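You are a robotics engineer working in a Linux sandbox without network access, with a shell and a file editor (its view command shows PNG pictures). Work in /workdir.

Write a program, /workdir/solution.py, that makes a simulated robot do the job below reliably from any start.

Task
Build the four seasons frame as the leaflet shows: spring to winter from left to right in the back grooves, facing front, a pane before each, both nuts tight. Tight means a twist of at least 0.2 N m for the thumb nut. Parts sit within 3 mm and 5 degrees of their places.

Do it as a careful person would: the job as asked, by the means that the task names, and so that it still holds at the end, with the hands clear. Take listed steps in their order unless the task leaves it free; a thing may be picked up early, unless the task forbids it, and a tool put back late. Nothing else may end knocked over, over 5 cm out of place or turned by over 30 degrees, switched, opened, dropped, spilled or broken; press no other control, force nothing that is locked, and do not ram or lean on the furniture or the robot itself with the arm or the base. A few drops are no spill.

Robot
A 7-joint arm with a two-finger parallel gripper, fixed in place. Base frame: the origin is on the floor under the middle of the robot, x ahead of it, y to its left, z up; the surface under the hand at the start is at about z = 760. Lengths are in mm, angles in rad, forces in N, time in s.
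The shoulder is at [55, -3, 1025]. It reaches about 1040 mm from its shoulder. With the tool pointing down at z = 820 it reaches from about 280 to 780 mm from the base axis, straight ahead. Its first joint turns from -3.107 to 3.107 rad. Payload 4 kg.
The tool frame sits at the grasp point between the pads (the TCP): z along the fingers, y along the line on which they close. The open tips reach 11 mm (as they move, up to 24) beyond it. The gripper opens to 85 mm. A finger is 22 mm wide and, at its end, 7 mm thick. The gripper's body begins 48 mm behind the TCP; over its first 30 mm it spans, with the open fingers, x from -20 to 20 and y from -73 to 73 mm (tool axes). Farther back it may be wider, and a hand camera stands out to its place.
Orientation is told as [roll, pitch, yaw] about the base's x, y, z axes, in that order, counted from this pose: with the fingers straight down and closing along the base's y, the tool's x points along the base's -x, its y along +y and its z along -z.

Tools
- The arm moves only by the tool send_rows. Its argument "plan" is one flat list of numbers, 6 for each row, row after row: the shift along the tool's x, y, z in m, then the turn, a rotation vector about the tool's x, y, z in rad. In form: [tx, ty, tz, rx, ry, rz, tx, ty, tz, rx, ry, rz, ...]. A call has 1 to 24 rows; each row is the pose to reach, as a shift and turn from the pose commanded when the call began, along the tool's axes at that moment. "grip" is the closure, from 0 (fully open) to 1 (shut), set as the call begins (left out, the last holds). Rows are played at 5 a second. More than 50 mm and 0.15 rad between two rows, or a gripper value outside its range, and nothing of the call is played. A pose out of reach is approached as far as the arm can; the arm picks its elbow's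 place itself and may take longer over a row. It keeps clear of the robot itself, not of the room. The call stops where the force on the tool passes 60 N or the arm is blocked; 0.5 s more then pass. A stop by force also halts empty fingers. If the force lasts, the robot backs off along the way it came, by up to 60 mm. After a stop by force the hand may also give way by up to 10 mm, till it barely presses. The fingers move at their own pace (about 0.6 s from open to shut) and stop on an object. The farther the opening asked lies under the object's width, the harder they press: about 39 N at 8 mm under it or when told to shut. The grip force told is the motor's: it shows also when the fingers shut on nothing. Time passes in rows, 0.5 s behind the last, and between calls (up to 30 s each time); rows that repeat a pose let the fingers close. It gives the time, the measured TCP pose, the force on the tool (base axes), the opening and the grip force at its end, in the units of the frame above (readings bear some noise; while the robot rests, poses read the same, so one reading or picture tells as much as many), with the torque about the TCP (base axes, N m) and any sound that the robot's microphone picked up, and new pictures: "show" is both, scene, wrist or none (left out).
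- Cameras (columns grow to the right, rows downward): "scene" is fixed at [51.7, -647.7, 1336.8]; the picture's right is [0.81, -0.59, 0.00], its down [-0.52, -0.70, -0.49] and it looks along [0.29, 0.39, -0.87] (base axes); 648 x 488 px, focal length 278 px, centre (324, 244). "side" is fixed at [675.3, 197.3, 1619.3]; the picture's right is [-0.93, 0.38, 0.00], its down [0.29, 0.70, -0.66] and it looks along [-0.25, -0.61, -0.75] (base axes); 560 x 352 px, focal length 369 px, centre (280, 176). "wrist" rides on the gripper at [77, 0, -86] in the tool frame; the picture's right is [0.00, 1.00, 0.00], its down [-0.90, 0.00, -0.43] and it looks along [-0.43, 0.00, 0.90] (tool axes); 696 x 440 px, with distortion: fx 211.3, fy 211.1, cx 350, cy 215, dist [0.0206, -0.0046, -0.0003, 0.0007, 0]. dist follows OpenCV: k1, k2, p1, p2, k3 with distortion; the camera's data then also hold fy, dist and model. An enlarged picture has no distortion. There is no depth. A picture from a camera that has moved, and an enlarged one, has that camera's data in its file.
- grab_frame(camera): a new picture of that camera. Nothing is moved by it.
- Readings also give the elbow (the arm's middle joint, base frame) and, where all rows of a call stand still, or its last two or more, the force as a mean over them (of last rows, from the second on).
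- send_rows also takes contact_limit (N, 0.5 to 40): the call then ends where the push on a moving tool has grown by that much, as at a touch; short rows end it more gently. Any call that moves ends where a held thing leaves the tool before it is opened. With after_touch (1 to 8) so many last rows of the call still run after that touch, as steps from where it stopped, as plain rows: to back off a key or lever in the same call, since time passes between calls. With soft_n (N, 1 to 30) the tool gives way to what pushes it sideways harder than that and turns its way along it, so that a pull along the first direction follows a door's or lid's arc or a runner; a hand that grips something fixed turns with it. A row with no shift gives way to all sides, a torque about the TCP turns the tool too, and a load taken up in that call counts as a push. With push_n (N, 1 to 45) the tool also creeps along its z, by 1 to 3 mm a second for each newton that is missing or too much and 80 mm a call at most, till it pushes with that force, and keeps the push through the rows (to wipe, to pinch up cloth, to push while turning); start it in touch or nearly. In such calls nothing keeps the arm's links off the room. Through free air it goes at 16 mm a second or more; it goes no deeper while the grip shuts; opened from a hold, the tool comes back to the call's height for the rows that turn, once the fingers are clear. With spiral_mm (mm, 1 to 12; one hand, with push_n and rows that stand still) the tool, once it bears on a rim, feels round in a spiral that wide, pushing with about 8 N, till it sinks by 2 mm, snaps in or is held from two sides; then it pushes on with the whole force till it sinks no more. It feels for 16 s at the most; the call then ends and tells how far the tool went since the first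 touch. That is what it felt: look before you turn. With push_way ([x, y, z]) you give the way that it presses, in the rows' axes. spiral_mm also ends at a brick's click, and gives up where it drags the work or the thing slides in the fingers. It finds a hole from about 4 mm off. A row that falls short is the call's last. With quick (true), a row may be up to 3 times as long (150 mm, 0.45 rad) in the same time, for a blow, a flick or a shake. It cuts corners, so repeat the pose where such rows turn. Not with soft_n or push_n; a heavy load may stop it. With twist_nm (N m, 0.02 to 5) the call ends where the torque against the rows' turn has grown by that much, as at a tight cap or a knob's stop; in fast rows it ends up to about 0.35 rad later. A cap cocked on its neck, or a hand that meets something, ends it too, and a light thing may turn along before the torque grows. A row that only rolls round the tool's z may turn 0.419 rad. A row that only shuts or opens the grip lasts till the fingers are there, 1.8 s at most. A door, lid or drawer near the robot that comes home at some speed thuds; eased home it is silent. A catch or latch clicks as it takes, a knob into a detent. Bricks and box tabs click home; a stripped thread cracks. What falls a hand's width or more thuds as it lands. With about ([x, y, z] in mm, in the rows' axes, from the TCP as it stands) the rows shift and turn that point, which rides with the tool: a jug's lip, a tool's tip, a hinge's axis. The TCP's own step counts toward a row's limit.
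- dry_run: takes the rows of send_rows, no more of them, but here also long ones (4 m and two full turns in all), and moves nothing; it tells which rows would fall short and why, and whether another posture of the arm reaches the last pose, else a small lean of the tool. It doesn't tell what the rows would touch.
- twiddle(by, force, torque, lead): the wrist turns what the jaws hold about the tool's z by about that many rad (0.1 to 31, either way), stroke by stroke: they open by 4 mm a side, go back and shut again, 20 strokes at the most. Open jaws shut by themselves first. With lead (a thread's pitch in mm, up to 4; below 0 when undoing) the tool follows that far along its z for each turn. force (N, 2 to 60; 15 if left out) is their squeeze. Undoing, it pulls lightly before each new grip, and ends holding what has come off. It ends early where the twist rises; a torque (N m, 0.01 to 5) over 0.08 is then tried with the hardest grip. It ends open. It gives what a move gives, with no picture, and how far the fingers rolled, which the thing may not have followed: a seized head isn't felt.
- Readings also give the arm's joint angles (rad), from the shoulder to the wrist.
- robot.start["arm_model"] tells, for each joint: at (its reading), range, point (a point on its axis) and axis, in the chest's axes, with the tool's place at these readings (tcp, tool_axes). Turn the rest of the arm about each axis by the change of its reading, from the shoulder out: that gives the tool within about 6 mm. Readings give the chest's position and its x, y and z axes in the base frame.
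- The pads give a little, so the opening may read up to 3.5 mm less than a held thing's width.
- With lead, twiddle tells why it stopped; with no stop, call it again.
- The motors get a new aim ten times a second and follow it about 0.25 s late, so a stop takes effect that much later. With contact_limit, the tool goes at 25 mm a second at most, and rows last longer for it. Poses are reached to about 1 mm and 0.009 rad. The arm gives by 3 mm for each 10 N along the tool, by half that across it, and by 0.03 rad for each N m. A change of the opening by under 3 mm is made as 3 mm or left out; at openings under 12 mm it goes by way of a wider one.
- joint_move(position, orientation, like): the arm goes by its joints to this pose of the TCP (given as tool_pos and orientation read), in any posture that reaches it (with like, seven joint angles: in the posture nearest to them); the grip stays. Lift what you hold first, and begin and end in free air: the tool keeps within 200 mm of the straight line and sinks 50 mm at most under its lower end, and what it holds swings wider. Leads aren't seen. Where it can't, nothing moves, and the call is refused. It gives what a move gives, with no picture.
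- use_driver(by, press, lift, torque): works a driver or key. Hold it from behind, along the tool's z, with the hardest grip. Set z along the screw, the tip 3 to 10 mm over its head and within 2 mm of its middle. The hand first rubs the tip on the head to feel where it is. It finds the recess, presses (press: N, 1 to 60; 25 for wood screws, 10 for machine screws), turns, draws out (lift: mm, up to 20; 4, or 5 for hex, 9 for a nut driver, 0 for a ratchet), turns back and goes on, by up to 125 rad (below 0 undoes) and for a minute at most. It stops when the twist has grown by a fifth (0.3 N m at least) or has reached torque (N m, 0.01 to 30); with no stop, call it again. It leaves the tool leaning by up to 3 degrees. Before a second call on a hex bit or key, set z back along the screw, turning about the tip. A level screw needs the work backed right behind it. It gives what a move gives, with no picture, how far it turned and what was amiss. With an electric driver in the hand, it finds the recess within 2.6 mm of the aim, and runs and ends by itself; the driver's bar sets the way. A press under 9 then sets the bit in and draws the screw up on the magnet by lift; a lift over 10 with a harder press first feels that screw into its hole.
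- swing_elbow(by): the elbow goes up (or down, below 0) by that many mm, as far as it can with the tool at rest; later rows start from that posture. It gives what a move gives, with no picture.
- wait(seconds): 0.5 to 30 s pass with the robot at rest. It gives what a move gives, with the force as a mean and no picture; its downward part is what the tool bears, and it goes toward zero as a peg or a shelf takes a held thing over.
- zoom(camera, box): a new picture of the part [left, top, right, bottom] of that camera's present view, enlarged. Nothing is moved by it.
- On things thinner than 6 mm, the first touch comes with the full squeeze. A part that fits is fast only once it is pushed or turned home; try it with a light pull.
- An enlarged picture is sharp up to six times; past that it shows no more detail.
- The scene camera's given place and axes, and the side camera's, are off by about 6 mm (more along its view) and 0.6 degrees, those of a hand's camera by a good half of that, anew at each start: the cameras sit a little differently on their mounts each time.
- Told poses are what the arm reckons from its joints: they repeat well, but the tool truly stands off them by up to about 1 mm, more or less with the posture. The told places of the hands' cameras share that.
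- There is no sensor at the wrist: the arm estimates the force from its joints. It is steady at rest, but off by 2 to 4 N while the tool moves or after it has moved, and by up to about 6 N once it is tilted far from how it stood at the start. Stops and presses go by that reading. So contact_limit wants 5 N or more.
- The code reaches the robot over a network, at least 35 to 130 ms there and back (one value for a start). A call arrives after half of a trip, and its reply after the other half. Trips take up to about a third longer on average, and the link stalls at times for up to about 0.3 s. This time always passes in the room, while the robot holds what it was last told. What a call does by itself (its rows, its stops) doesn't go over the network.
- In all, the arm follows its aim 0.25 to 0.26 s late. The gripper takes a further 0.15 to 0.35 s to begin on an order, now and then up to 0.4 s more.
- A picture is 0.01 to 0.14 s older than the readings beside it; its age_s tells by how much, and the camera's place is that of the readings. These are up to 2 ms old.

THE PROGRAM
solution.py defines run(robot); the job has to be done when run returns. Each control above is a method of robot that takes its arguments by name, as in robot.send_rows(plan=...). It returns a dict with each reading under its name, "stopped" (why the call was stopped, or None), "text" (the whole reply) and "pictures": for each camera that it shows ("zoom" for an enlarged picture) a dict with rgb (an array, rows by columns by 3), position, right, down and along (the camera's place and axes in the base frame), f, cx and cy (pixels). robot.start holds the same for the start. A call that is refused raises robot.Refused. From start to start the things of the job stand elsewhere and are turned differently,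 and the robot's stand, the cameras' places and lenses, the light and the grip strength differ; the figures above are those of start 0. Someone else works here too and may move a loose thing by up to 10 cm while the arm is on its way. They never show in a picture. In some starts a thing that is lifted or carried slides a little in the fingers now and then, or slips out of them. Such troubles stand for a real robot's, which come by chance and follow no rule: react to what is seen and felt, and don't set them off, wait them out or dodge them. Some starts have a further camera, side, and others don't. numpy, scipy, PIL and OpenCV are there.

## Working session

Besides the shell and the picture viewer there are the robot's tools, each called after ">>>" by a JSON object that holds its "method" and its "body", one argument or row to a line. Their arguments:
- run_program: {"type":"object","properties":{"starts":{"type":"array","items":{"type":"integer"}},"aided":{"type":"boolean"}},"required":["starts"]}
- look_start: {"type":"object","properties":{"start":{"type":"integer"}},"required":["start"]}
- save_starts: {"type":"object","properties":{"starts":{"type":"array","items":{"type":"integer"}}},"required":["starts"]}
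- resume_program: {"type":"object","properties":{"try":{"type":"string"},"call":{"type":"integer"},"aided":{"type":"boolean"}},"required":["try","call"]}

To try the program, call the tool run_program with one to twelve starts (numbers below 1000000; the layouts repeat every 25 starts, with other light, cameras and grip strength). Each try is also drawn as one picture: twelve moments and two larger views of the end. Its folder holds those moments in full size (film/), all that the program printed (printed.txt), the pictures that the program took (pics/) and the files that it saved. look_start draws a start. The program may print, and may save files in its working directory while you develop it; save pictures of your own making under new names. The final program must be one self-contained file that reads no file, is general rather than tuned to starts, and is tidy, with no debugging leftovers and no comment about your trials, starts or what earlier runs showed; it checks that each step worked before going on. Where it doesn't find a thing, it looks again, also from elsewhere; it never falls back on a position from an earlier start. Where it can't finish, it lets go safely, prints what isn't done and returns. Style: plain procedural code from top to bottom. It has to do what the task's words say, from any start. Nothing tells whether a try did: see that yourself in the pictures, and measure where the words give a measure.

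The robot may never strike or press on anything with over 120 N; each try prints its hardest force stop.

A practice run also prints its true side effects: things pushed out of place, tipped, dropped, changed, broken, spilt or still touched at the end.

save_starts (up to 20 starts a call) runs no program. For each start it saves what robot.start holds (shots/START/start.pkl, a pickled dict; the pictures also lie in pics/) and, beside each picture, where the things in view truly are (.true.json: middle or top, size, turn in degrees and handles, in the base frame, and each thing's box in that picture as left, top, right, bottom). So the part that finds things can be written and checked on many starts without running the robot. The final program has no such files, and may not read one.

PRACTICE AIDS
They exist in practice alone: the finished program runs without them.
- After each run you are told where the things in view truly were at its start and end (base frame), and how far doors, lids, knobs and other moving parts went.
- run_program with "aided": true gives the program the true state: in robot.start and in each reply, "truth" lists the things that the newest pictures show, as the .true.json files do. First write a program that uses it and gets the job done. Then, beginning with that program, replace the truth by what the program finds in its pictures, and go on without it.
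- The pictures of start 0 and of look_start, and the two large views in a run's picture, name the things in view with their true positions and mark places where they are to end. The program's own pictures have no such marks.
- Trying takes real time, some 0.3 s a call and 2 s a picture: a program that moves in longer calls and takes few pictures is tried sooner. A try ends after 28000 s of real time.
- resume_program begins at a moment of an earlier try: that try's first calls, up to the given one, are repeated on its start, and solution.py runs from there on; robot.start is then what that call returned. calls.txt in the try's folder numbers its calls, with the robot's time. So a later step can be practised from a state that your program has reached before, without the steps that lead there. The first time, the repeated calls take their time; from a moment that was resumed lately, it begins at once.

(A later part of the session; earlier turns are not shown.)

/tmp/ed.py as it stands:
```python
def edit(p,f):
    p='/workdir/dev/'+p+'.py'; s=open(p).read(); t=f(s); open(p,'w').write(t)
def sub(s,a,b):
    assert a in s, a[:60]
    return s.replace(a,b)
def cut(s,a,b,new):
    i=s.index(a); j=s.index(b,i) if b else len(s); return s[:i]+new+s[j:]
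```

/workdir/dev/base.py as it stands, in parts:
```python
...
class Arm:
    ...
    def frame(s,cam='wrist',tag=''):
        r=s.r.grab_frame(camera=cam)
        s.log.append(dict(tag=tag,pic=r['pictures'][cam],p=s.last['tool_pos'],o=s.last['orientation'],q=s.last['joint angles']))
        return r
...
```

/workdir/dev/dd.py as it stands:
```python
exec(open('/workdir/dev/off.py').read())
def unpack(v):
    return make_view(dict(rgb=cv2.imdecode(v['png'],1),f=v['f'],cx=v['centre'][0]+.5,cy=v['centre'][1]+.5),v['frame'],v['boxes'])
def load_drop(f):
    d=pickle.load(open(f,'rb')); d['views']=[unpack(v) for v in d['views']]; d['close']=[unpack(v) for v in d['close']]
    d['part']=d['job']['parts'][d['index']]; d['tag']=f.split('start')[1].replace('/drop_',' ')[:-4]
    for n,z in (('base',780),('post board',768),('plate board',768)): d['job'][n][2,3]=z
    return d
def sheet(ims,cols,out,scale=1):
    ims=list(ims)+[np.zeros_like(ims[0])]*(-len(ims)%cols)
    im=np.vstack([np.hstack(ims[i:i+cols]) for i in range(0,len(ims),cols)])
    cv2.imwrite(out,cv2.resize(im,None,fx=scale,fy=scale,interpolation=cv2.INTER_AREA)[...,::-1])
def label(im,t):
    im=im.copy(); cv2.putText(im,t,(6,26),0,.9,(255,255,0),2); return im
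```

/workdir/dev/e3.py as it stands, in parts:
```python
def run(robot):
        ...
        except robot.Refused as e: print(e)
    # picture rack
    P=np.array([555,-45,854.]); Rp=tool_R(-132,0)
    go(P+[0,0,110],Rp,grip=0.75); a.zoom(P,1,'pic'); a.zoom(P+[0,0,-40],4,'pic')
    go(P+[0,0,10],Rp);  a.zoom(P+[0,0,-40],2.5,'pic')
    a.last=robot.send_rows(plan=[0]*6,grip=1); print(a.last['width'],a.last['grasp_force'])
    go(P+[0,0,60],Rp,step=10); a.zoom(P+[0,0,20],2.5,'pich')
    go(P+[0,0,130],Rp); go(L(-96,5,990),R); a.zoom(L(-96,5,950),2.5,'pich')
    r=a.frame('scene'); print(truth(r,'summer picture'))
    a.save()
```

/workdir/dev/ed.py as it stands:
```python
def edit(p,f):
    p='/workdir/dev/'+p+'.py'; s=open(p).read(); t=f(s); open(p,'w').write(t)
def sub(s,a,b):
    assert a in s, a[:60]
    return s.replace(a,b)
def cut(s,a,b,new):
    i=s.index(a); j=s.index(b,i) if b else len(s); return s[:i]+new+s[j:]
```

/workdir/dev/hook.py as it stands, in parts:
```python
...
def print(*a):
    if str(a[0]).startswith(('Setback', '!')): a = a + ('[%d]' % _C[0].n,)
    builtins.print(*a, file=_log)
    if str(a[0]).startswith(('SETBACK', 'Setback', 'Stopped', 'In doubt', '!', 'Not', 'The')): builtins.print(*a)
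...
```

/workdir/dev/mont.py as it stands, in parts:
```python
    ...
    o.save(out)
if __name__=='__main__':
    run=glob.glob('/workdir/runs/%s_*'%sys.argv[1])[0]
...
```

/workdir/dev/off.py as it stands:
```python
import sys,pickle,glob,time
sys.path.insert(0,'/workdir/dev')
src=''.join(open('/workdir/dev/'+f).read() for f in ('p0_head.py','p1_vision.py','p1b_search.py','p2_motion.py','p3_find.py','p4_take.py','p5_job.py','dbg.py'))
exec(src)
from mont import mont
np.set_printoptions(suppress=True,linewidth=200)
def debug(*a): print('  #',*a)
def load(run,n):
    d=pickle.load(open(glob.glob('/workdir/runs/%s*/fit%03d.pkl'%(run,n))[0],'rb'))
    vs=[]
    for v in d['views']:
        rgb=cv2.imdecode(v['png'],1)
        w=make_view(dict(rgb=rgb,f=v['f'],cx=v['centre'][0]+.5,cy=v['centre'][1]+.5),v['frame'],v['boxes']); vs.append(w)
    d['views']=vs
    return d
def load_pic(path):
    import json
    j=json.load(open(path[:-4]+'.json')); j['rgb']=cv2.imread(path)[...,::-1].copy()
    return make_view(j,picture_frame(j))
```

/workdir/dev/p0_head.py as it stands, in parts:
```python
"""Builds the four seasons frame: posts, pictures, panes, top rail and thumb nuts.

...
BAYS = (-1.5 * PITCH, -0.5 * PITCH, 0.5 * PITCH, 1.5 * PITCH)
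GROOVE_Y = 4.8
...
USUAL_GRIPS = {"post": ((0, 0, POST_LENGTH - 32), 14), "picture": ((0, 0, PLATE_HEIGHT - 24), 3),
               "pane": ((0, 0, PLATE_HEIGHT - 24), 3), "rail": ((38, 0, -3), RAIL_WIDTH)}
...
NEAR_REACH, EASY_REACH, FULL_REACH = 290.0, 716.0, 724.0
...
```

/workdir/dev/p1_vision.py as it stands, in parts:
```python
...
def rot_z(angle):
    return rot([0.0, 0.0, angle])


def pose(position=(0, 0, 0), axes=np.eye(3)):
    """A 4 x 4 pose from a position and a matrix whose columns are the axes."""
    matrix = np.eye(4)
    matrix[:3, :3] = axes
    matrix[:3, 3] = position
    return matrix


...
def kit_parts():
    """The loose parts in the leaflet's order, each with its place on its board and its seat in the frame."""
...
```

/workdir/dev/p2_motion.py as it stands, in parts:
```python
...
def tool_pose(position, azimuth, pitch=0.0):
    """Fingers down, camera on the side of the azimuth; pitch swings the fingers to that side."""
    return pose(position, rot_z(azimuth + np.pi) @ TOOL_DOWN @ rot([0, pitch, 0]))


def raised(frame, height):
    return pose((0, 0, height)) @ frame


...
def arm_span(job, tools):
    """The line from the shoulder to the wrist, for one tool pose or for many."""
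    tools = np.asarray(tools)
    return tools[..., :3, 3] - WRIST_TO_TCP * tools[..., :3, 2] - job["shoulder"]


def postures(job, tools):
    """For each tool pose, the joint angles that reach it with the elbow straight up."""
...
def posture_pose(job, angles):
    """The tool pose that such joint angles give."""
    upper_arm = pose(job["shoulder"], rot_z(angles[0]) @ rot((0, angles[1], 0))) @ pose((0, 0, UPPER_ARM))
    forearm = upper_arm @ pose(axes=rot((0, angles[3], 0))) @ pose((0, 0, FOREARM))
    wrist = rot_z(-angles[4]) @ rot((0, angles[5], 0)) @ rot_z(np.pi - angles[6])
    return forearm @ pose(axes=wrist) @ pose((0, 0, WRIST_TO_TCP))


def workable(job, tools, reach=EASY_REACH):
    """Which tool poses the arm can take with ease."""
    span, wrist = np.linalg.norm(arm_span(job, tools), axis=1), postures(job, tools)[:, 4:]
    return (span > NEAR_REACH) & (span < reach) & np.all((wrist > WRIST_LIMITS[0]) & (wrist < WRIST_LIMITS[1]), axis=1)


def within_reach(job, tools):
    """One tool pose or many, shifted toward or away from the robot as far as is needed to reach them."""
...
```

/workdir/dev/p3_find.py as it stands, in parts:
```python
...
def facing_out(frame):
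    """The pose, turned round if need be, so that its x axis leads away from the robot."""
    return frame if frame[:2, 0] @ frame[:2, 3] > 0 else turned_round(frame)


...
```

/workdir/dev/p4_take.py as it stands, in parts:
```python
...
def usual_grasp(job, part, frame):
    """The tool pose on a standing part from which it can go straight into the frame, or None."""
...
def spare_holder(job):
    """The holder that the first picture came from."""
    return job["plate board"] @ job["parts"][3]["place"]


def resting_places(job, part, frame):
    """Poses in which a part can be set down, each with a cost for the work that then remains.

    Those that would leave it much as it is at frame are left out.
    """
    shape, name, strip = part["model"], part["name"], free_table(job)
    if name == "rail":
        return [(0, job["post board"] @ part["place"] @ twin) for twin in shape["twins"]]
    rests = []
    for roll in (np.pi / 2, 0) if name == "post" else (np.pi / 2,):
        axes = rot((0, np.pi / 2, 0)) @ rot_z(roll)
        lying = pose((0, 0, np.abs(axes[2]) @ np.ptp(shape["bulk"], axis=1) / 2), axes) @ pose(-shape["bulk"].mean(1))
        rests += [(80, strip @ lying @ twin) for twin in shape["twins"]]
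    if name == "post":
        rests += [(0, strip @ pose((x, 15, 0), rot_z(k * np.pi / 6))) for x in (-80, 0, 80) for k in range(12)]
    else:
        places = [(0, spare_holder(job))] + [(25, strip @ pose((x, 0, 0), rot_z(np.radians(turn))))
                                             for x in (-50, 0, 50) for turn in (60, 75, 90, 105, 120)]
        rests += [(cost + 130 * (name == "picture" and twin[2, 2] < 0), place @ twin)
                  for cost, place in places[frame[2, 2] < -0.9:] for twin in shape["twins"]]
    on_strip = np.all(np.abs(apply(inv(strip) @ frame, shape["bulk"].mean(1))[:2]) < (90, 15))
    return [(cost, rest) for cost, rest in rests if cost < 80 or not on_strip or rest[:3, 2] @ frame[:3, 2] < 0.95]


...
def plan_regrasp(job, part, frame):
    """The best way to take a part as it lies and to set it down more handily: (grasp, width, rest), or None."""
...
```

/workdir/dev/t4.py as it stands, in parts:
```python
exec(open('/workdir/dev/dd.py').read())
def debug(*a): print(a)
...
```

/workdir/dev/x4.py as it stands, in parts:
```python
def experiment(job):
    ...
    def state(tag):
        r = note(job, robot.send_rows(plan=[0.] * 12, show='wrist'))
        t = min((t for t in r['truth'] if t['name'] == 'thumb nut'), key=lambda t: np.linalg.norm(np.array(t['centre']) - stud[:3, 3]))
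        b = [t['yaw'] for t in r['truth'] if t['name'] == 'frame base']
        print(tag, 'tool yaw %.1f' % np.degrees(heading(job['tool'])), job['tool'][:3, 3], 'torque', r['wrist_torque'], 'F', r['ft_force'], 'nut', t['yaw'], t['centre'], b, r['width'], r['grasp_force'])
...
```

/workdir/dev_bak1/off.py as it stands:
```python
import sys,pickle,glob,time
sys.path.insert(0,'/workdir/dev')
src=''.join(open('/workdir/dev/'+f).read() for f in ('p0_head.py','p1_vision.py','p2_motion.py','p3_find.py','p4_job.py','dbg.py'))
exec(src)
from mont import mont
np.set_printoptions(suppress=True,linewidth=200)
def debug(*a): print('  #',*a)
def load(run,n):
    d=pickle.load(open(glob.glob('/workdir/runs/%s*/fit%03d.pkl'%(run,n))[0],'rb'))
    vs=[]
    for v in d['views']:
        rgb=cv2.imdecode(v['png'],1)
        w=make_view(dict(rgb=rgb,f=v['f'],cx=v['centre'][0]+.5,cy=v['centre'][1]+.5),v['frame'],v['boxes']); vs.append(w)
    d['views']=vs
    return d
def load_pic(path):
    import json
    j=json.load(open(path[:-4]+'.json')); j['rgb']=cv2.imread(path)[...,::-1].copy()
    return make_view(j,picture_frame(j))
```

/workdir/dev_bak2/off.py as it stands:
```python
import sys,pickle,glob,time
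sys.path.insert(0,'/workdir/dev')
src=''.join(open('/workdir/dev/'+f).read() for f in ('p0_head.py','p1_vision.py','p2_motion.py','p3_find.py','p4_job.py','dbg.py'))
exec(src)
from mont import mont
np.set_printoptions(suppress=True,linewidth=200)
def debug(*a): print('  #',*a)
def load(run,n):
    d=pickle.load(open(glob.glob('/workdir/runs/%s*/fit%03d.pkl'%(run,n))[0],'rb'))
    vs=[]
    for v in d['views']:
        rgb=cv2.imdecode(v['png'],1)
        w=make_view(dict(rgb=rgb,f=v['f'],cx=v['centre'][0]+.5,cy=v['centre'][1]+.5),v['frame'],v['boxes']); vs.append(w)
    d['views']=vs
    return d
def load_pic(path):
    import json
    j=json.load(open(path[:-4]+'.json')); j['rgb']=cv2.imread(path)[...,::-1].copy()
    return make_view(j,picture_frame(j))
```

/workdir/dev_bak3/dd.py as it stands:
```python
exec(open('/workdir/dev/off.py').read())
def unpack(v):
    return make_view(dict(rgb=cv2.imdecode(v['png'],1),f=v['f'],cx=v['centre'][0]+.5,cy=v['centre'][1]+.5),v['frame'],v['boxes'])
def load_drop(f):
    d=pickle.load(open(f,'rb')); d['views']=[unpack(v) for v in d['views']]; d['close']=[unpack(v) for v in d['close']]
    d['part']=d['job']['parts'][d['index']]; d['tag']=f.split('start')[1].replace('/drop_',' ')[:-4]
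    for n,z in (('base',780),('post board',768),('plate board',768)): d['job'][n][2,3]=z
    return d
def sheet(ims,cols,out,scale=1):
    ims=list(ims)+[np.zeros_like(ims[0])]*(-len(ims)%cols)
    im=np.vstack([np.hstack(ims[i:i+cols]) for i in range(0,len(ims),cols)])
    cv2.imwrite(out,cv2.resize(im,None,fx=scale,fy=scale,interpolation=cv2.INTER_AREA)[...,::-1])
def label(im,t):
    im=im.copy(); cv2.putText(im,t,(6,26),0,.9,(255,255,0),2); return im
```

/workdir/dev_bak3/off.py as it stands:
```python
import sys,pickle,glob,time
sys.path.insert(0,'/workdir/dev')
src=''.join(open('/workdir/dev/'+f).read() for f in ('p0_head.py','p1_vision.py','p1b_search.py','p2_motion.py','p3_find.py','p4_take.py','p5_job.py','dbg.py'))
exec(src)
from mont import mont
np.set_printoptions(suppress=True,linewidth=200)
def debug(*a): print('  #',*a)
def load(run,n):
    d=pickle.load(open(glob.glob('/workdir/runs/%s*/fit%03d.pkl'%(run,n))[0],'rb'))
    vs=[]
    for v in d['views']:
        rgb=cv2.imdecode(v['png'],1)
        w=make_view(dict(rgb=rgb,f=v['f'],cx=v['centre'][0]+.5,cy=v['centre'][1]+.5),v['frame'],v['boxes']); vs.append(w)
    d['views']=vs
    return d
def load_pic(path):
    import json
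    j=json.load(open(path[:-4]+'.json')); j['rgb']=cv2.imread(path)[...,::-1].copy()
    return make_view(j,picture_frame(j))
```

```bash
cd /workdir; cat > dev/t2.py <<'EOF'
exec(open('/workdir/dev/dd.py').read())
import json
def debug(*a): pass
def layout(s):
    T=[t for f in glob.glob('/workdir/shots/%d/pics/*.true.json'%s) for t in json.load(open(f))['things']]
    get=lambda n:[t for t in T if t['name']==n][0]
    fr=lambda t,z,d=0: pose((*t['centre'][:2],z),rot_z(np.radians(t['yaw']+d)))
    job={'parts':kit_parts(),'shoulder':np.array([55.8,-3.5,1024.7]),'held':None,'width':85.}
    job['base']=fr(get('frame base'),780)
    job['post board']=fr(get('top rail'),768,-90)@pose((-55,0,0))
    job['plate board']=fr(get('summer picture'),768)
    P=np.unique([t['centre'] for t in T if t['name'].endswith('picture')],axis=0)
    job['plate board'][:2,3]=P[:,:2].mean(0); job['plate board']=job['plate board']@pose((-48,1,0))
    assert len(P)==4
    return job
def desc(job,f,plan):
    if plan is None: return 'NONE'
    g,w,r=plan; B=inv(job['base'])
    where='holder' if np.linalg.norm((r-spare_holder(job))[:2,3])<1 else str((B@r)[:2,3].round())
    return 'RE(w%d z%s -> %s up%.0f z%s)'%(w,(B@g)[:3,2].round(1),where,r[2,2],(B@r@inv(f)@g)[:3,2].round(1))
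if __name__=='__main__' and 't2' in sys.argv[0]:
  job=layout(0)
  rng=np.random.default_rng(0)
  T=[tool_pose((rng.uniform(200,500),rng.uniform(-400,0),rng.uniform(780,950)),rng.uniform(-3,3),rng.uniform(-1,1)) for _ in range(200)]
  T=within_reach(job,T); P=postures(job,T)
  print('ik err',max(np.abs(posture_pose(job,p)-t).max() for p,t in zip(P,T)))
  for s in range(25):
    try: job=layout(s)
    except Exception as e: print(s,'no layout',repr(e)); continue
    out=[]
    for i,p in enumerate(job['parts'][:12]):
        if p['seat'] is None: p['seat']=pose((BAYS[i-3],GROOVE_Y,0))
        p['state']='loose'; f=job[p['board']]@p['place']
        if p['name']=='rail': f=facing_out(f)
        g=usual_grasp(job,p,f)
        if g is None:
            out.append(desc(job,f,plan_regrasp(job,p,f)))
        else:
            d=np.linalg.norm(arm_span(job,[raised(g,20)]))
            top=(inv(f)@g@pose((0,0,24.3)))[2,3]-USUAL_GRIPS[p['name']][0][2]
            seat=job['base']@p['seat']@inv(f)@g
            ok=workable(job,[seat,raised(seat,100)],FULL_REACH)
            out.append('%d%s%s%s'%(round(np.degrees(np.arcsin(g[2,0]))),'!%d'%d if d>716 else '','^' if top>4 else '','' if ok.all() else 'X%s'%postures(job,[seat,raised(seat,100)])[:,4:].round(1).tolist()))
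        p['state']='built'
    print(s,' '.join(out),flush=True)
EOF
time python3 dev/t2.py
```

```text
ik err 7.389644451905042e-13
0 0 0 10 0 0 0 -14 0 0 -2 -28 10
1 0 0 10 0 0 0 0 0 0 0 -2 14
2 0 0 0 0 0 0 0 0 0 0 -8 0
3 no layout IndexError('list index out of range')
4 no layout IndexError('list index out of range')
5 no layout IndexError('list index out of range')
6 0 0 4 0 0 0 0 0 0 0 -14 0
7 no layout IndexError('list index out of range')
8 0 0 0 0 0 0 0 0 0 0 0 0
9 0 0 0 0 0 0 0 0 0 0 0 0
10 0 0 4 0 0 0 0 0 0 0 -8 2
11 no layout IndexError('list index out of range')
12 0 6 18 0 0 0 0 0 0 0 -14 12
13 no layout IndexError('list index out of range')
14 0 0 10 0 0 0 0 0 0 0 0 18
15 0 0 4 0 0 0 0 0 0 0 -10 0
16 0 0 2 0 0 0 0 0 0 0 -8 0
17 0 4 16 0 0 0 -18!723 0 0 0 -28!722 12
18 0 0 2 0 0 0 0 0 0 0 0 4
19 no layout IndexError('list index out of range')
20 0 0 0 0 0 0 -16 0 0 -8 -30 0
21 no layout IndexError('list index out of range')
22 no layout IndexError('list index out of range')
23 0 0 0 0 0 0 0 0 0 0 -12 0
24 0 0 6 0 0 0 -14 0 0 -6 -28 0
real	0m21.471s
user	0m21.257s
sys	0m0.144s
```

```bash
cd /workdir; ls shots | tr '\n' ' '; echo; ls runs | tr '\n' ' '; python3 - <<'EOF'
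import glob,json
for s in (3,4,5,7,11,13,19,21,22):
    T=[t for f in glob.glob('/workdir/shots/%d/pics/*.true.json'%s) for t in json.load(open(f))['things']]
    print(s,sorted(set(t['name'] for t in T)))
EOF
```

```text
0 1 10 11 12 13 14 15 16 17 18 19 2 20 21 22 23 24 25 26 27 28 29 3 30 31 32 33 34 35 36 37 38 39 4 5 6 7 8 9 
003_start2 004_start3 005_start2 006_start2 007_start2 008_start2 009_start2 010_start2 011_start2 012_start0 012_start12 012_start13 012_start19 012_start31 012_start6 013_start2 014_start2 015_start2 016_start0 016_start1 016_start12 016_start13 016_start19 016_start6 017_start103 017_start104 017_start105 017_start107 017_start108 017_start109 017_start110 017_start111 017_start114 017_start115 017_start37 017_start38 018_start105 018_start109 018_start110 018_start114 018_start202 018_start203 018_start207 018_start215 018_start216 018_start220 018_start222 018_start224 019_start105 019_start111 020_start111 021_start105 021_start109 021_start110 021_start111 021_start114 021_start204 021_start208 021_start217 021_start218 021_start220 021_start221 021_start223 3 ['autumn picture', 'clear pane', 'frame post', 'frame post board', 'spring picture', 'summer picture', 'thumb nut', 'top rail', 'winter picture']
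4 ['autumn picture', 'clear pane', 'frame post', 'frame post board', 'spring picture', 'summer picture', 'thumb nut', 'top rail', 'winter picture']
5 ['autumn picture', 'clear pane', 'frame post', 'picture board', 'spring picture', 'summer picture', 'thumb nut', 'top rail', 'winter picture']
7 ['autumn picture', 'clear pane', 'frame post', 'picture board', 'spring picture', 'summer picture', 'thumb nut', 'top rail', 'winter picture']
11 ['autumn picture', 'clear pane', 'frame post', 'spring picture', 'summer picture', 'thumb nut', 'top rail', 'winter picture']
13 ['autumn picture', 'clear pane', 'frame post', 'frame post board', 'spring picture', 'summer picture', 'thumb nut', 'top rail', 'winter picture']
19 ['autumn picture', 'clear pane', 'frame post', 'picture board', 'spring picture', 'summer picture', 'thumb nut', 'top rail', 'winter picture']
21 ['autumn picture', 'clear pane', 'frame post', 'frame post board', 'spring picture', 'summer picture', 'thumb nut', 'top rail', 'winter picture']
22 ['autumn picture', 'clear pane', 'frame post', 'frame post board', 'spring picture', 'summer picture', 'thumb nut', 'top rail', 'winter picture']
```

```bash
cd /workdir; python3 - <<'EOF'
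import glob,re,json
out={}
for d in sorted(glob.glob('runs/*')):
    s=int(d.split('start')[1])%25
    for f in ('log.txt','printed.txt'):
        try: t=open(d+'/'+f).read()
        except: continue
        m=re.search(r'calib \[[^\]]*\] \[\s*([-\d.]+)\s+([-\d.]+)\s+([-\d.]+)\s*\] ([-\d.]+)',t)
        if m: out[s]=[float(m[1]),float(m[2]),float(m[4])]
print(sorted(out.items()))
json.dump(out,open('dev/bases.json','w'))
EOF
python3 - <<'EOF'
exec(open('/workdir/dev/ed.py').read())
edit('t2',lambda s: sub(s,"    job['base']=fr(get('frame base'),780)\n","""    B=json.load(open('/workdir/dev/bases.json'))
    job['base']=pose((*B[str(s)][:2],780),rot_z(np.radians(B[str(s)][2]))) if str(s) in B else fr(get('frame base'),780)
"""))
EOF
python3 dev/t2.py | egrep '^(3|4|5|7|11|13|19|21|22) '
```

```text
[(0, [470.70547163, -434.56106609, -134.85239569662755]), (1, [364.3516064, -470.61587317, -135.09889314043068]), (2, [468.92480921, -292.69978012, -135.0411655208955]), (3, [505.61463136, -399.47066187, -134.9253699060708]), (4, [363.5819924, -470.27883808, -135.10354149325468]), (5, [399.55823058, -434.20693802, -134.9989361851004]), (6, [434.19900525, -399.71721514, -135.1257621184633]), (7, [435.01158339, -328.68367464, -134.83793813282372]), (8, [363.2706656, -399.15629139, -135.0324474455143]), (9, [399.40371556, -364.26852796, -135.03987726265885]), (10, [435.75424171, -399.53430436, -135.0264871657921]), (11, [505.32064395, -399.56983311, -135.04244531390415]), (12, [434.34952312, -470.06625261, -135.02838401327244]), (13, [435.22623705, -470.38133727, -135.05415364424758]), (14, [364.18028975, -470.83454128, -135.1022692950666]), (15, [434.27392303, -400.22180314, -135.0217877506565]), (16, [435.14249264, -399.66055397, -135.01420615206135]), (17, [435.24743997, -469.78783889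, -135.0100361865866]), (18, [328.87020043, -435.15931016, -135.0823590517562]), (19, [505.3951744, -399.16310388, -134.95327969172894]), (20, [505.73016841, -328.76943257, -134.97396635314269]), (21, [363.6906698, -470.09614065, -135.02445623054405]), (22, [505.60780824, -328.97557603, -135.07220117537244]), (23, [469.49921692, -292.64360781, -134.92896737672837]), (24, [504.97093559, -399.81376303, -135.04152758246812])]
3 0 0 6 0 0 0 -14 0 0 -4 -28 4
4 0 0 8 0 0 0 0 0 0 0 0 8
5 0 0 2 0 0 0 0 0 0 0 0 0
7 0 0 0 0 0 0 0 0 0 0 -2 0Traceback (most recent call last):
  File "/workdir/dev/t2.py", line 38, in <module>
    out.append(desc(job,f,plan_regrasp(job,p,f)))
                          ~~~~~~~~~~~~^^^^^^^^^
  File "<string>", line 1342, in plan_regrasp
  File "<string>", line 1316, in best_rests
  File "<string>", line 1309, in resting_places
TypeError: slice indices must be integers or None or have an __index__ method
```

```bash
cd /workdir; python3 - <<'EOF'
exec(open('/workdir/dev/ed.py').read())
edit('p4_take',lambda s: sub(s,"places[frame[2, 2] < -0.9:]","places[int(frame[2, 2] < -0.9):]"))
EOF
python3 dev/t2.py | egrep '^(11|13|19|21|22) '
cat > dev/t6.py <<'EOF'
exec(open('/workdir/dev/t2.py').read())
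# canonical lying parts on the strip: is there an upright plan?
for s in map(int,sys.argv[1].split(',')):
    job=layout(s)
    for idx in (0,2,3,6,10):
        for i,p in enumerate(job['parts']):
            if p['seat'] is None: p['seat']=pose((BAYS[i-3],GROOVE_Y,0))
            p['state']='built' if i<idx else 'loose' if i==idx else 'stored'
        p=job['parts'][idx]
        if str(idx) not in sys.argv[2].split(','): continue
        rests=[r for c,r in resting_places(job,p,np.eye(4)) if c==80]
        for r in rests:
            t=time.time()
            plan=plan_regrasp(job,p,r)
            B=inv(job['base'])
            print(s,p['name'],idx,'top',(B@r)[:3,2].round(),'y',(B@r)[:3,1].round(),desc(job,r,plan),'%.0fs'%(time.time()-t),flush=True)
EOF
python3 dev/t6.py 2,12,18,19 2,6
```

```text
11 0 0 10 0 0 0 RE(w56 z[-0.   0.3 -1. ] -> holder up1 z[-0.   0.3 -1. ]) 0 0 -14 RE(w56 z[-0.   0.7 -0.7] -> holder up1 z[-0.   0.7 -0.7]) 8
13 0 6 18 0 0 0 -6 0 0 0 -20 18
19 0 0 12 0 0 0 -10 0 0 -4 -26 10
21 0 0 10 0 0 0 0 0 0 0 0 10
22 0 0 0 0 0 0 -14 0 0 -8 -28 0
2 post 2 top [ 1. -0.  0.] y [-0.  0.  1.] RE(w24 z[-0.5 -0.  -0.9] -> [-80. -85.] up1 z[ 0.4  0.8 -0.5]) 2s
2 post 2 top [ 1. -0.  0.] y [ 0. -0. -1.] RE(w24 z[-0.5 -0.  -0.9] -> [-80. -85.] up1 z[-0.9  0.  -0.5]) 2s
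2 post 2 top [-1.  0. -0.] y [ 0. -0. -1.] RE(w24 z[ 0.5 -0.  -0.9] -> [-80. -85.] up1 z[-0.9  0.  -0.5]) 2s
2 post 2 top [-1.  0. -0.] y [-0.  0.  1.] RE(w24 z[ 0.5 -0.  -0.9] -> [-80. -85.] up1 z[ 0.4  0.8 -0.5]) 2s
2 post 2 top [ 1. -0.  0.] y [0. 1. 0.] RE(w14 z[-0.5  0.  -0.9] -> [-80. -85.] up1 z[ 0.7  0.4 -0.5]) 2s
2 post 2 top [ 1. -0.  0.] y [-0. -1.  0.] RE(w14 z[-0.5  0.  -0.9] -> [ -0. -85.] up1 z[-0.7  0.4 -0.5]) 2s
2 post 2 top [-1.  0. -0.] y [-0. -1.  0.] RE(w14 z[ 0.5 -0.  -0.9] -> [-80. -85.] up1 z[-0.9  0.  -0.5]) 2s
2 post 2 top [-1.  0. -0.] y [0. 1. 0.] RE(w14 z[ 0.5 -0.  -0.9] -> [-80. -85.] up1 z[-0.9  0.  -0.5]) 2s
2 picture 6 top [ 1. -0.  0.] y [-0.  0.  1.] RE(w56 z[ 0. -0. -1.] -> holder up1 z[-0.1  1.   0. ]) 1s
2 picture 6 top [ 1. -0.  0.] y [ 0. -0. -1.] RE(w56 z[ 0. -0. -1.] -> holder up1 z[-0.1  1.   0. ]) 1s
2 picture 6 top [-1.  0. -0.] y [ 0. -0. -1.] RE(w56 z[-0. -0. -1.] -> holder up1 z[-0.1  1.   0. ]) 1s
2 picture 6 top [-1.  0. -0.] y [-0.  0.  1.] RE(w56 z[-0. -0. -1.] -> holder up1 z[-0.1  1.   0. ]) 1s
12 post 2 top [1. 0. 0.] y [-0.  0.  1.] RE(w24 z[-0.5 -0.  -0.9] -> [-80. -85.] up1 z[ 0.4  0.8 -0.5]) 2s
12 post 2 top [1. 0. 0.] y [ 0. -0. -1.] RE(w24 z[-0.5 -0.  -0.9] -> [-80. -85.] up1 z[-0.4  0.8 -0.5]) 2s
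12 post 2 top [-1. -0. -0.] y [ 0. -0. -1.] RE(w24 z[ 0.5 -0.  -0.9] -> [-80. -85.] up1 z[-0.4  0.8 -0.5]) 2s
12 post 2 top [-1. -0. -0.] y [-0.  0.  1.] RE(w24 z[ 0.5 -0.  -0.9] -> [-80. -85.] up1 z[ 0.4  0.8 -0.5]) 2s
12 post 2 top [1. 0. 0.] y [0. 1. 0.] RE(w14 z[-0.5  0.  -0.9] -> [-80. -85.] up1 z[ 0.9  0.  -0.5]) 2s
12 post 2 top [1. 0. 0.] y [-0. -1.  0.] RE(w14 z[-0.5 -0.  -0.9] -> [-80. -85.] up1 z[-0.7  0.4 -0.5]) 2s
12 post 2 top [-1. -0. -0.] y [-0. -1.  0.] RE(w14 z[ 0.5 -0.  -0.9] -> [-80. -85.] up1 z[-0.7  0.4 -0.5]) 2s
12 post 2 top [-1. -0. -0.] y [0. 1. 0.] RE(w14 z[ 0.5 -0.  -0.9] -> [-80. -85.] up1 z[-0.9 -0.  -0.5]) 2s
12 picture 6 top [1. 0. 0.] y [-0.  0.  1.] RE(w56 z[-0. -0. -1.] -> holder up1 z[ 0.1  1.  -0. ]) 1s
12 picture 6 top [1. 0. 0.] y [ 0. -0. -1.] RE(w56 z[-0. -0. -1.] -> holder up1 z[ 0.1  1.  -0. ]) 1s
12 picture 6 top [-1. -0. -0.] y [ 0. -0. -1.] RE(w56 z[ 0. -0. -1.] -> holder up1 z[ 0.1  1.  -0. ]) 1s
12 picture 6 top [-1. -0. -0.] y [-0.  0.  1.] RE(w56 z[ 0. -0. -1.] -> holder up1 z[ 0.1  1.  -0. ]) 1s
18 post 2 top [ 1. -0.  0.] y [-0.  0.  1.] RE(w24 z[-0.5 -0.  -0.9] -> [-80. -85.] up1 z[ 0.8  0.4 -0.5]) 2s
18 post 2 top [ 1. -0.  0.] y [ 0. -0. -1.] RE(w24 z[-0.5 -0.  -0.9] -> [-80. -85.] up1 z[-0.8  0.4 -0.5]) 2s
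18 post 2 top [-1.  0. -0.] y [ 0. -0. -1.] RE(w24 z[ 0.5 -0.  -0.9] -> [-80. -85.] up1 z[-0.8  0.4 -0.5]) 2s
18 post 2 top [-1.  0. -0.] y [-0.  0.  1.] RE(w24 z[ 0.5 -0.  -0.9] -> [-80. -85.] up1 z[-0.9  0.  -0.5]) 2s
18 post 2 top [ 1. -0.  0.] y [-0.  1.  0.] RE(w14 z[-0.5 -0.  -0.9] -> [-80. -85.] up1 z[ 0.9 -0.  -0.5]) 2s
18 post 2 top [ 1. -0.  0.] y [ 0. -1.  0.] RE(w14 z[-0.5  0.  -0.9] -> [-80. -85.] up1 z[-0.9  0.  -0.5]) 2s
18 post 2 top [-1.  0. -0.] y [ 0. -1.  0.] RE(w14 z[ 0.5  0.  -0.9] -> [-80. -85.] up1 z[-0.7  0.4 -0.5]) 2s
18 post 2 top [-1.  0. -0.] y [-0.  1.  0.] RE(w14 z[ 0.5  0.  -0.9] -> [-80. -85.] up1 z[-0.9  0.  -0.5]) 3s
18 picture 6 top [ 1. -0.  0.] y [-0.  0.  1.] RE(w56 z[ 0. -0. -1.] -> [  50. -100.] up1 z[-0.9  0.5 -0. ]) 1s
18 picture 6 top [ 1. -0.  0.] y [ 0. -0. -1.] RE(w56 z[ 0. -0. -1.] -> [ -50. -100.] up1 z[-1.   0.3 -0. ]) 1s
18 picture 6 top [-1.  0. -0.] y [ 0. -0. -1.] RE(w56 z[ 0. -0. -1.] -> [ -50. -100.] up1 z[-1.   0.3 -0. ]) 1s
18 picture 6 top [-1.  0. -0.] y [-0.  0.  1.] RE(w56 z[ 0. -0. -1.] -> [  50. -100.] up1 z[-0.9  0.5 -0. ]) 1s
19 post 2 top [ 1. -0.  0.] y [-0.  0.  1.] RE(w24 z[-0.5 -0.  -0.9] -> [-80. -85.] up1 z[ 0.8  0.4 -0.5]) 3s
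19 post 2 top [ 1. -0.  0.] y [ 0. -0. -1.] RE(w24 z[-0.5 -0.  -0.9] -> [-80. -85.] up1 z[-0.7  0.4 -0.5]) 3s
19 post 2 top [-1.  0. -0.] y [ 0. -0. -1.] RE(w24 z[ 0.5 -0.  -0.9] -> [-80. -85.] up1 z[-0.9  0.  -0.5]) 3s
19 post 2 top [-1.  0. -0.] y [-0.  0.  1.] RE(w24 z[ 0.5 -0.  -0.9] -> [-80. -85.] up1 z[ 0.8  0.4 -0.5]) 3s
19 post 2 top [ 1. -0.  0.] y [-0.  1.  0.] RE(w14 z[-0.5  0.  -0.9] -> [-80. -85.] up1 z[-0.9  0.  -0.5]) 3s
19 post 2 top [ 1. -0.  0.] y [ 0. -1.  0.] RE(w14 z[-0.5  0.  -0.9] -> [-80. -85.] up1 z[-0.9  0.  -0.5]) 3s
19 post 2 top [-1.  0. -0.] y [ 0. -1.  0.] RE(w14 z[ 0.5 -0.  -0.9] -> [-80. -85.] up1 z[-0.9  0.  -0.5]) 3s
19 post 2 top [-1.  0. -0.] y [-0.  1.  0.] RE(w14 z[ 0.5 -0.  -0.9] -> [-80. -85.] up1 z[-0.9  0.  -0.5]) 3s
19 picture 6 top [ 1. -0.  0.] y [-0.  0.  1.] RE(w56 z[ 0. -0. -1.] -> holder up1 z[0.1 1.  0. ]) 1s
19 picture 6 top [ 1. -0.  0.] y [ 0. -0. -1.] RE(w56 z[ 0. -0. -1.] -> holder up1 z[0.1 1.  0. ]) 1s
19 picture 6 top [-1.  0. -0.] y [ 0. -0. -1.] RE(w56 z[ 0. -0. -1.] -> holder up1 z[0.1 1.  0. ]) 1s
19 picture 6 top [-1.  0. -0.] y [-0.  0.  1.] RE(w56 z[ 0. -0. -1.] -> holder up1 z[0.1 1.  0. ]) 1s
```

```bash
cd /workdir; cat dev/t5.py; ls runs/021_start109/state_* runs/021_start110/state_* runs/021_start220/state_* runs/021_start218/state_* runs/021_start204/state_* | tr '\n' ' ' | sed 's/runs\/021_start//g'
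```

```text
exec(open('/workdir/dev/dd.py').read())
def debug(*a): pass
ims=[]
k=sys.argv[1]
for tag in sys.argv[2:]:
    d=load_drop(glob.glob('runs/018*start%s/drop_%s.pkl'%(tag,k))[0]); job=d['job']
    for p,n in zip(job['parts'],kit_parts()): p.update(model=n['model'],tried=[]); p.setdefault('seat',n['seat'])
    part=d['part']; shape=part['model']; boxes=known_boxes(job)
    gs=search_views(d['views'],shape,boxes,job['table'])
    sizes = np.ptp(shape["bulk"], axis=1)
    spread = np.r_[2, 2, 4, np.where(sizes == sizes.max(), 0.08, 3 / sizes.max())]
    R=[fit(d['close'],shape,g@t,spread,boxes) for g in gs for t in shape['twins'][::2]]
    print(tag,d['truth'][0]['centre'],[(round(r['quality'],2),r['count'],apply(r['frame'],(0,0,51) if k=='post' else (0,0,5)).round().tolist(), r['frame'][:3,2].round(1).tolist()) for r in R])
    r=max(R,key=lambda r:r['quality'])
    ims+=[draw(v,shape,r,i) for i,v in enumerate(d['close'])]
sheet(ims,3,'/tmp/a.png',0.8)
109/state_1055.pkl 109/state_1097.pkl 109/state_117.pkl 109/state_1217.pkl 109/state_1248.pkl 109/state_1307.pkl 109/state_1332.pkl 109/state_1352.pkl 109/state_138.pkl 109/state_1383.pkl 109/state_1434.pkl 109/state_1454.pkl 109/state_1474.pkl 109/state_1496.pkl 109/state_1499.pkl 109/state_159.pkl 109/state_180.pkl 109/state_20.pkl 109/state_201.pkl 109/state_234.pkl 109/state_270.pkl 109/state_291.pkl 109/state_336.pkl 109/state_359.pkl 109/state_380.pkl 109/state_401.pkl 109/state_422.pkl 109/state_443.pkl 109/state_45.pkl 109/state_464.pkl 109/state_485.pkl 109/state_506.pkl 109/state_527.pkl 109/state_570.pkl 109/state_590.pkl 109/state_623.pkl 109/state_650.pkl 109/state_677.pkl 109/state_704.pkl 109/state_71.pkl 109/state_731.pkl 109/state_761.pkl 109/state_782.pkl 109/state_803.pkl 109/state_828.pkl 109/state_853.pkl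 109/state_954.pkl 109/state_96.pkl 110/state_126.pkl 110/state_151.pkl 110/state_171.pkl 110/state_20.pkl 110/state_207.pkl 110/state_238.pkl 110/state_263.pkl 110/state_288.pkl 110/state_313.pkl 110/state_333.pkl 110/state_354.pkl 110/state_375.pkl 110/state_396.pkl 110/state_417.pkl 110/state_438.pkl 110/state_45.pkl 110/state_459.pkl 110/state_480.pkl 110/state_501.pkl 110/state_526.pkl 110/state_554.pkl 110/state_588.pkl 110/state_611.pkl 110/state_634.pkl 110/state_637.pkl 110/state_70.pkl 110/state_97.pkl 204/state_125.pkl 204/state_152.pkl 204/state_179.pkl 204/state_199.pkl 204/state_20.pkl 204/state_220.pkl 204/state_248.pkl 204/state_269.pkl 204/state_290.pkl 204/state_311.pkl 204/state_332.pkl 204/state_353.pkl 204/state_374.pkl 204/state_392.pkl 204/state_45.pkl 204/state_486.pkl 204/state_515.pkl 204/state_539.pkl 204/state_565.pkl 204/state_591.pkl 204/state_617.pkl 204/state_642.pkl 204/state_667.pkl 204/state_700.pkl 204/state_72.pkl 204/state_726.pkl 204/state_751.pkl 204/state_776.pkl 204/state_801.pkl 204/state_819.pkl 204/state_839.pkl 204/state_868.pkl 204/state_871.pkl 204/state_97.pkl 218/state_117.pkl 218/state_153.pkl 218/state_181.pkl 218/state_20.pkl 218/state_207.pkl 218/state_224.pkl 218/state_267.pkl 218/state_292.pkl 218/state_317.pkl 218/state_345.pkl 218/state_395.pkl 218/state_431.pkl 218/state_45.pkl 218/state_460.pkl 218/state_485.pkl 218/state_510.pkl 218/state_526.pkl 218/state_562.pkl 218/state_583.pkl 218/state_610.pkl 218/state_638.pkl 218/state_665.pkl 218/state_686.pkl 218/state_70.pkl 218/state_713.pkl 218/state_734.pkl 218/state_90.pkl 220/state_100.pkl 220/state_127.pkl 220/state_155.pkl 220/state_175.pkl 220/state_20.pkl 220/state_211.pkl 220/state_236.pkl 220/state_254.pkl 220/state_275.pkl 220/state_323.pkl 220/state_350.pkl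 220/state_371.pkl 220/state_392.pkl 220/state_40.pkl 220/state_413.pkl 220/state_434.pkl 220/state_467.pkl 220/state_488.pkl 220/state_509.pkl 220/state_530.pkl 220/state_551.pkl 220/state_573.pkl 220/state_595.pkl 220/state_616.pkl 220/state_637.pkl 220/state_658.pkl 220/state_683.pkl 220/state_708.pkl 220/state_75.pkl 220/state_750.pkl 
```

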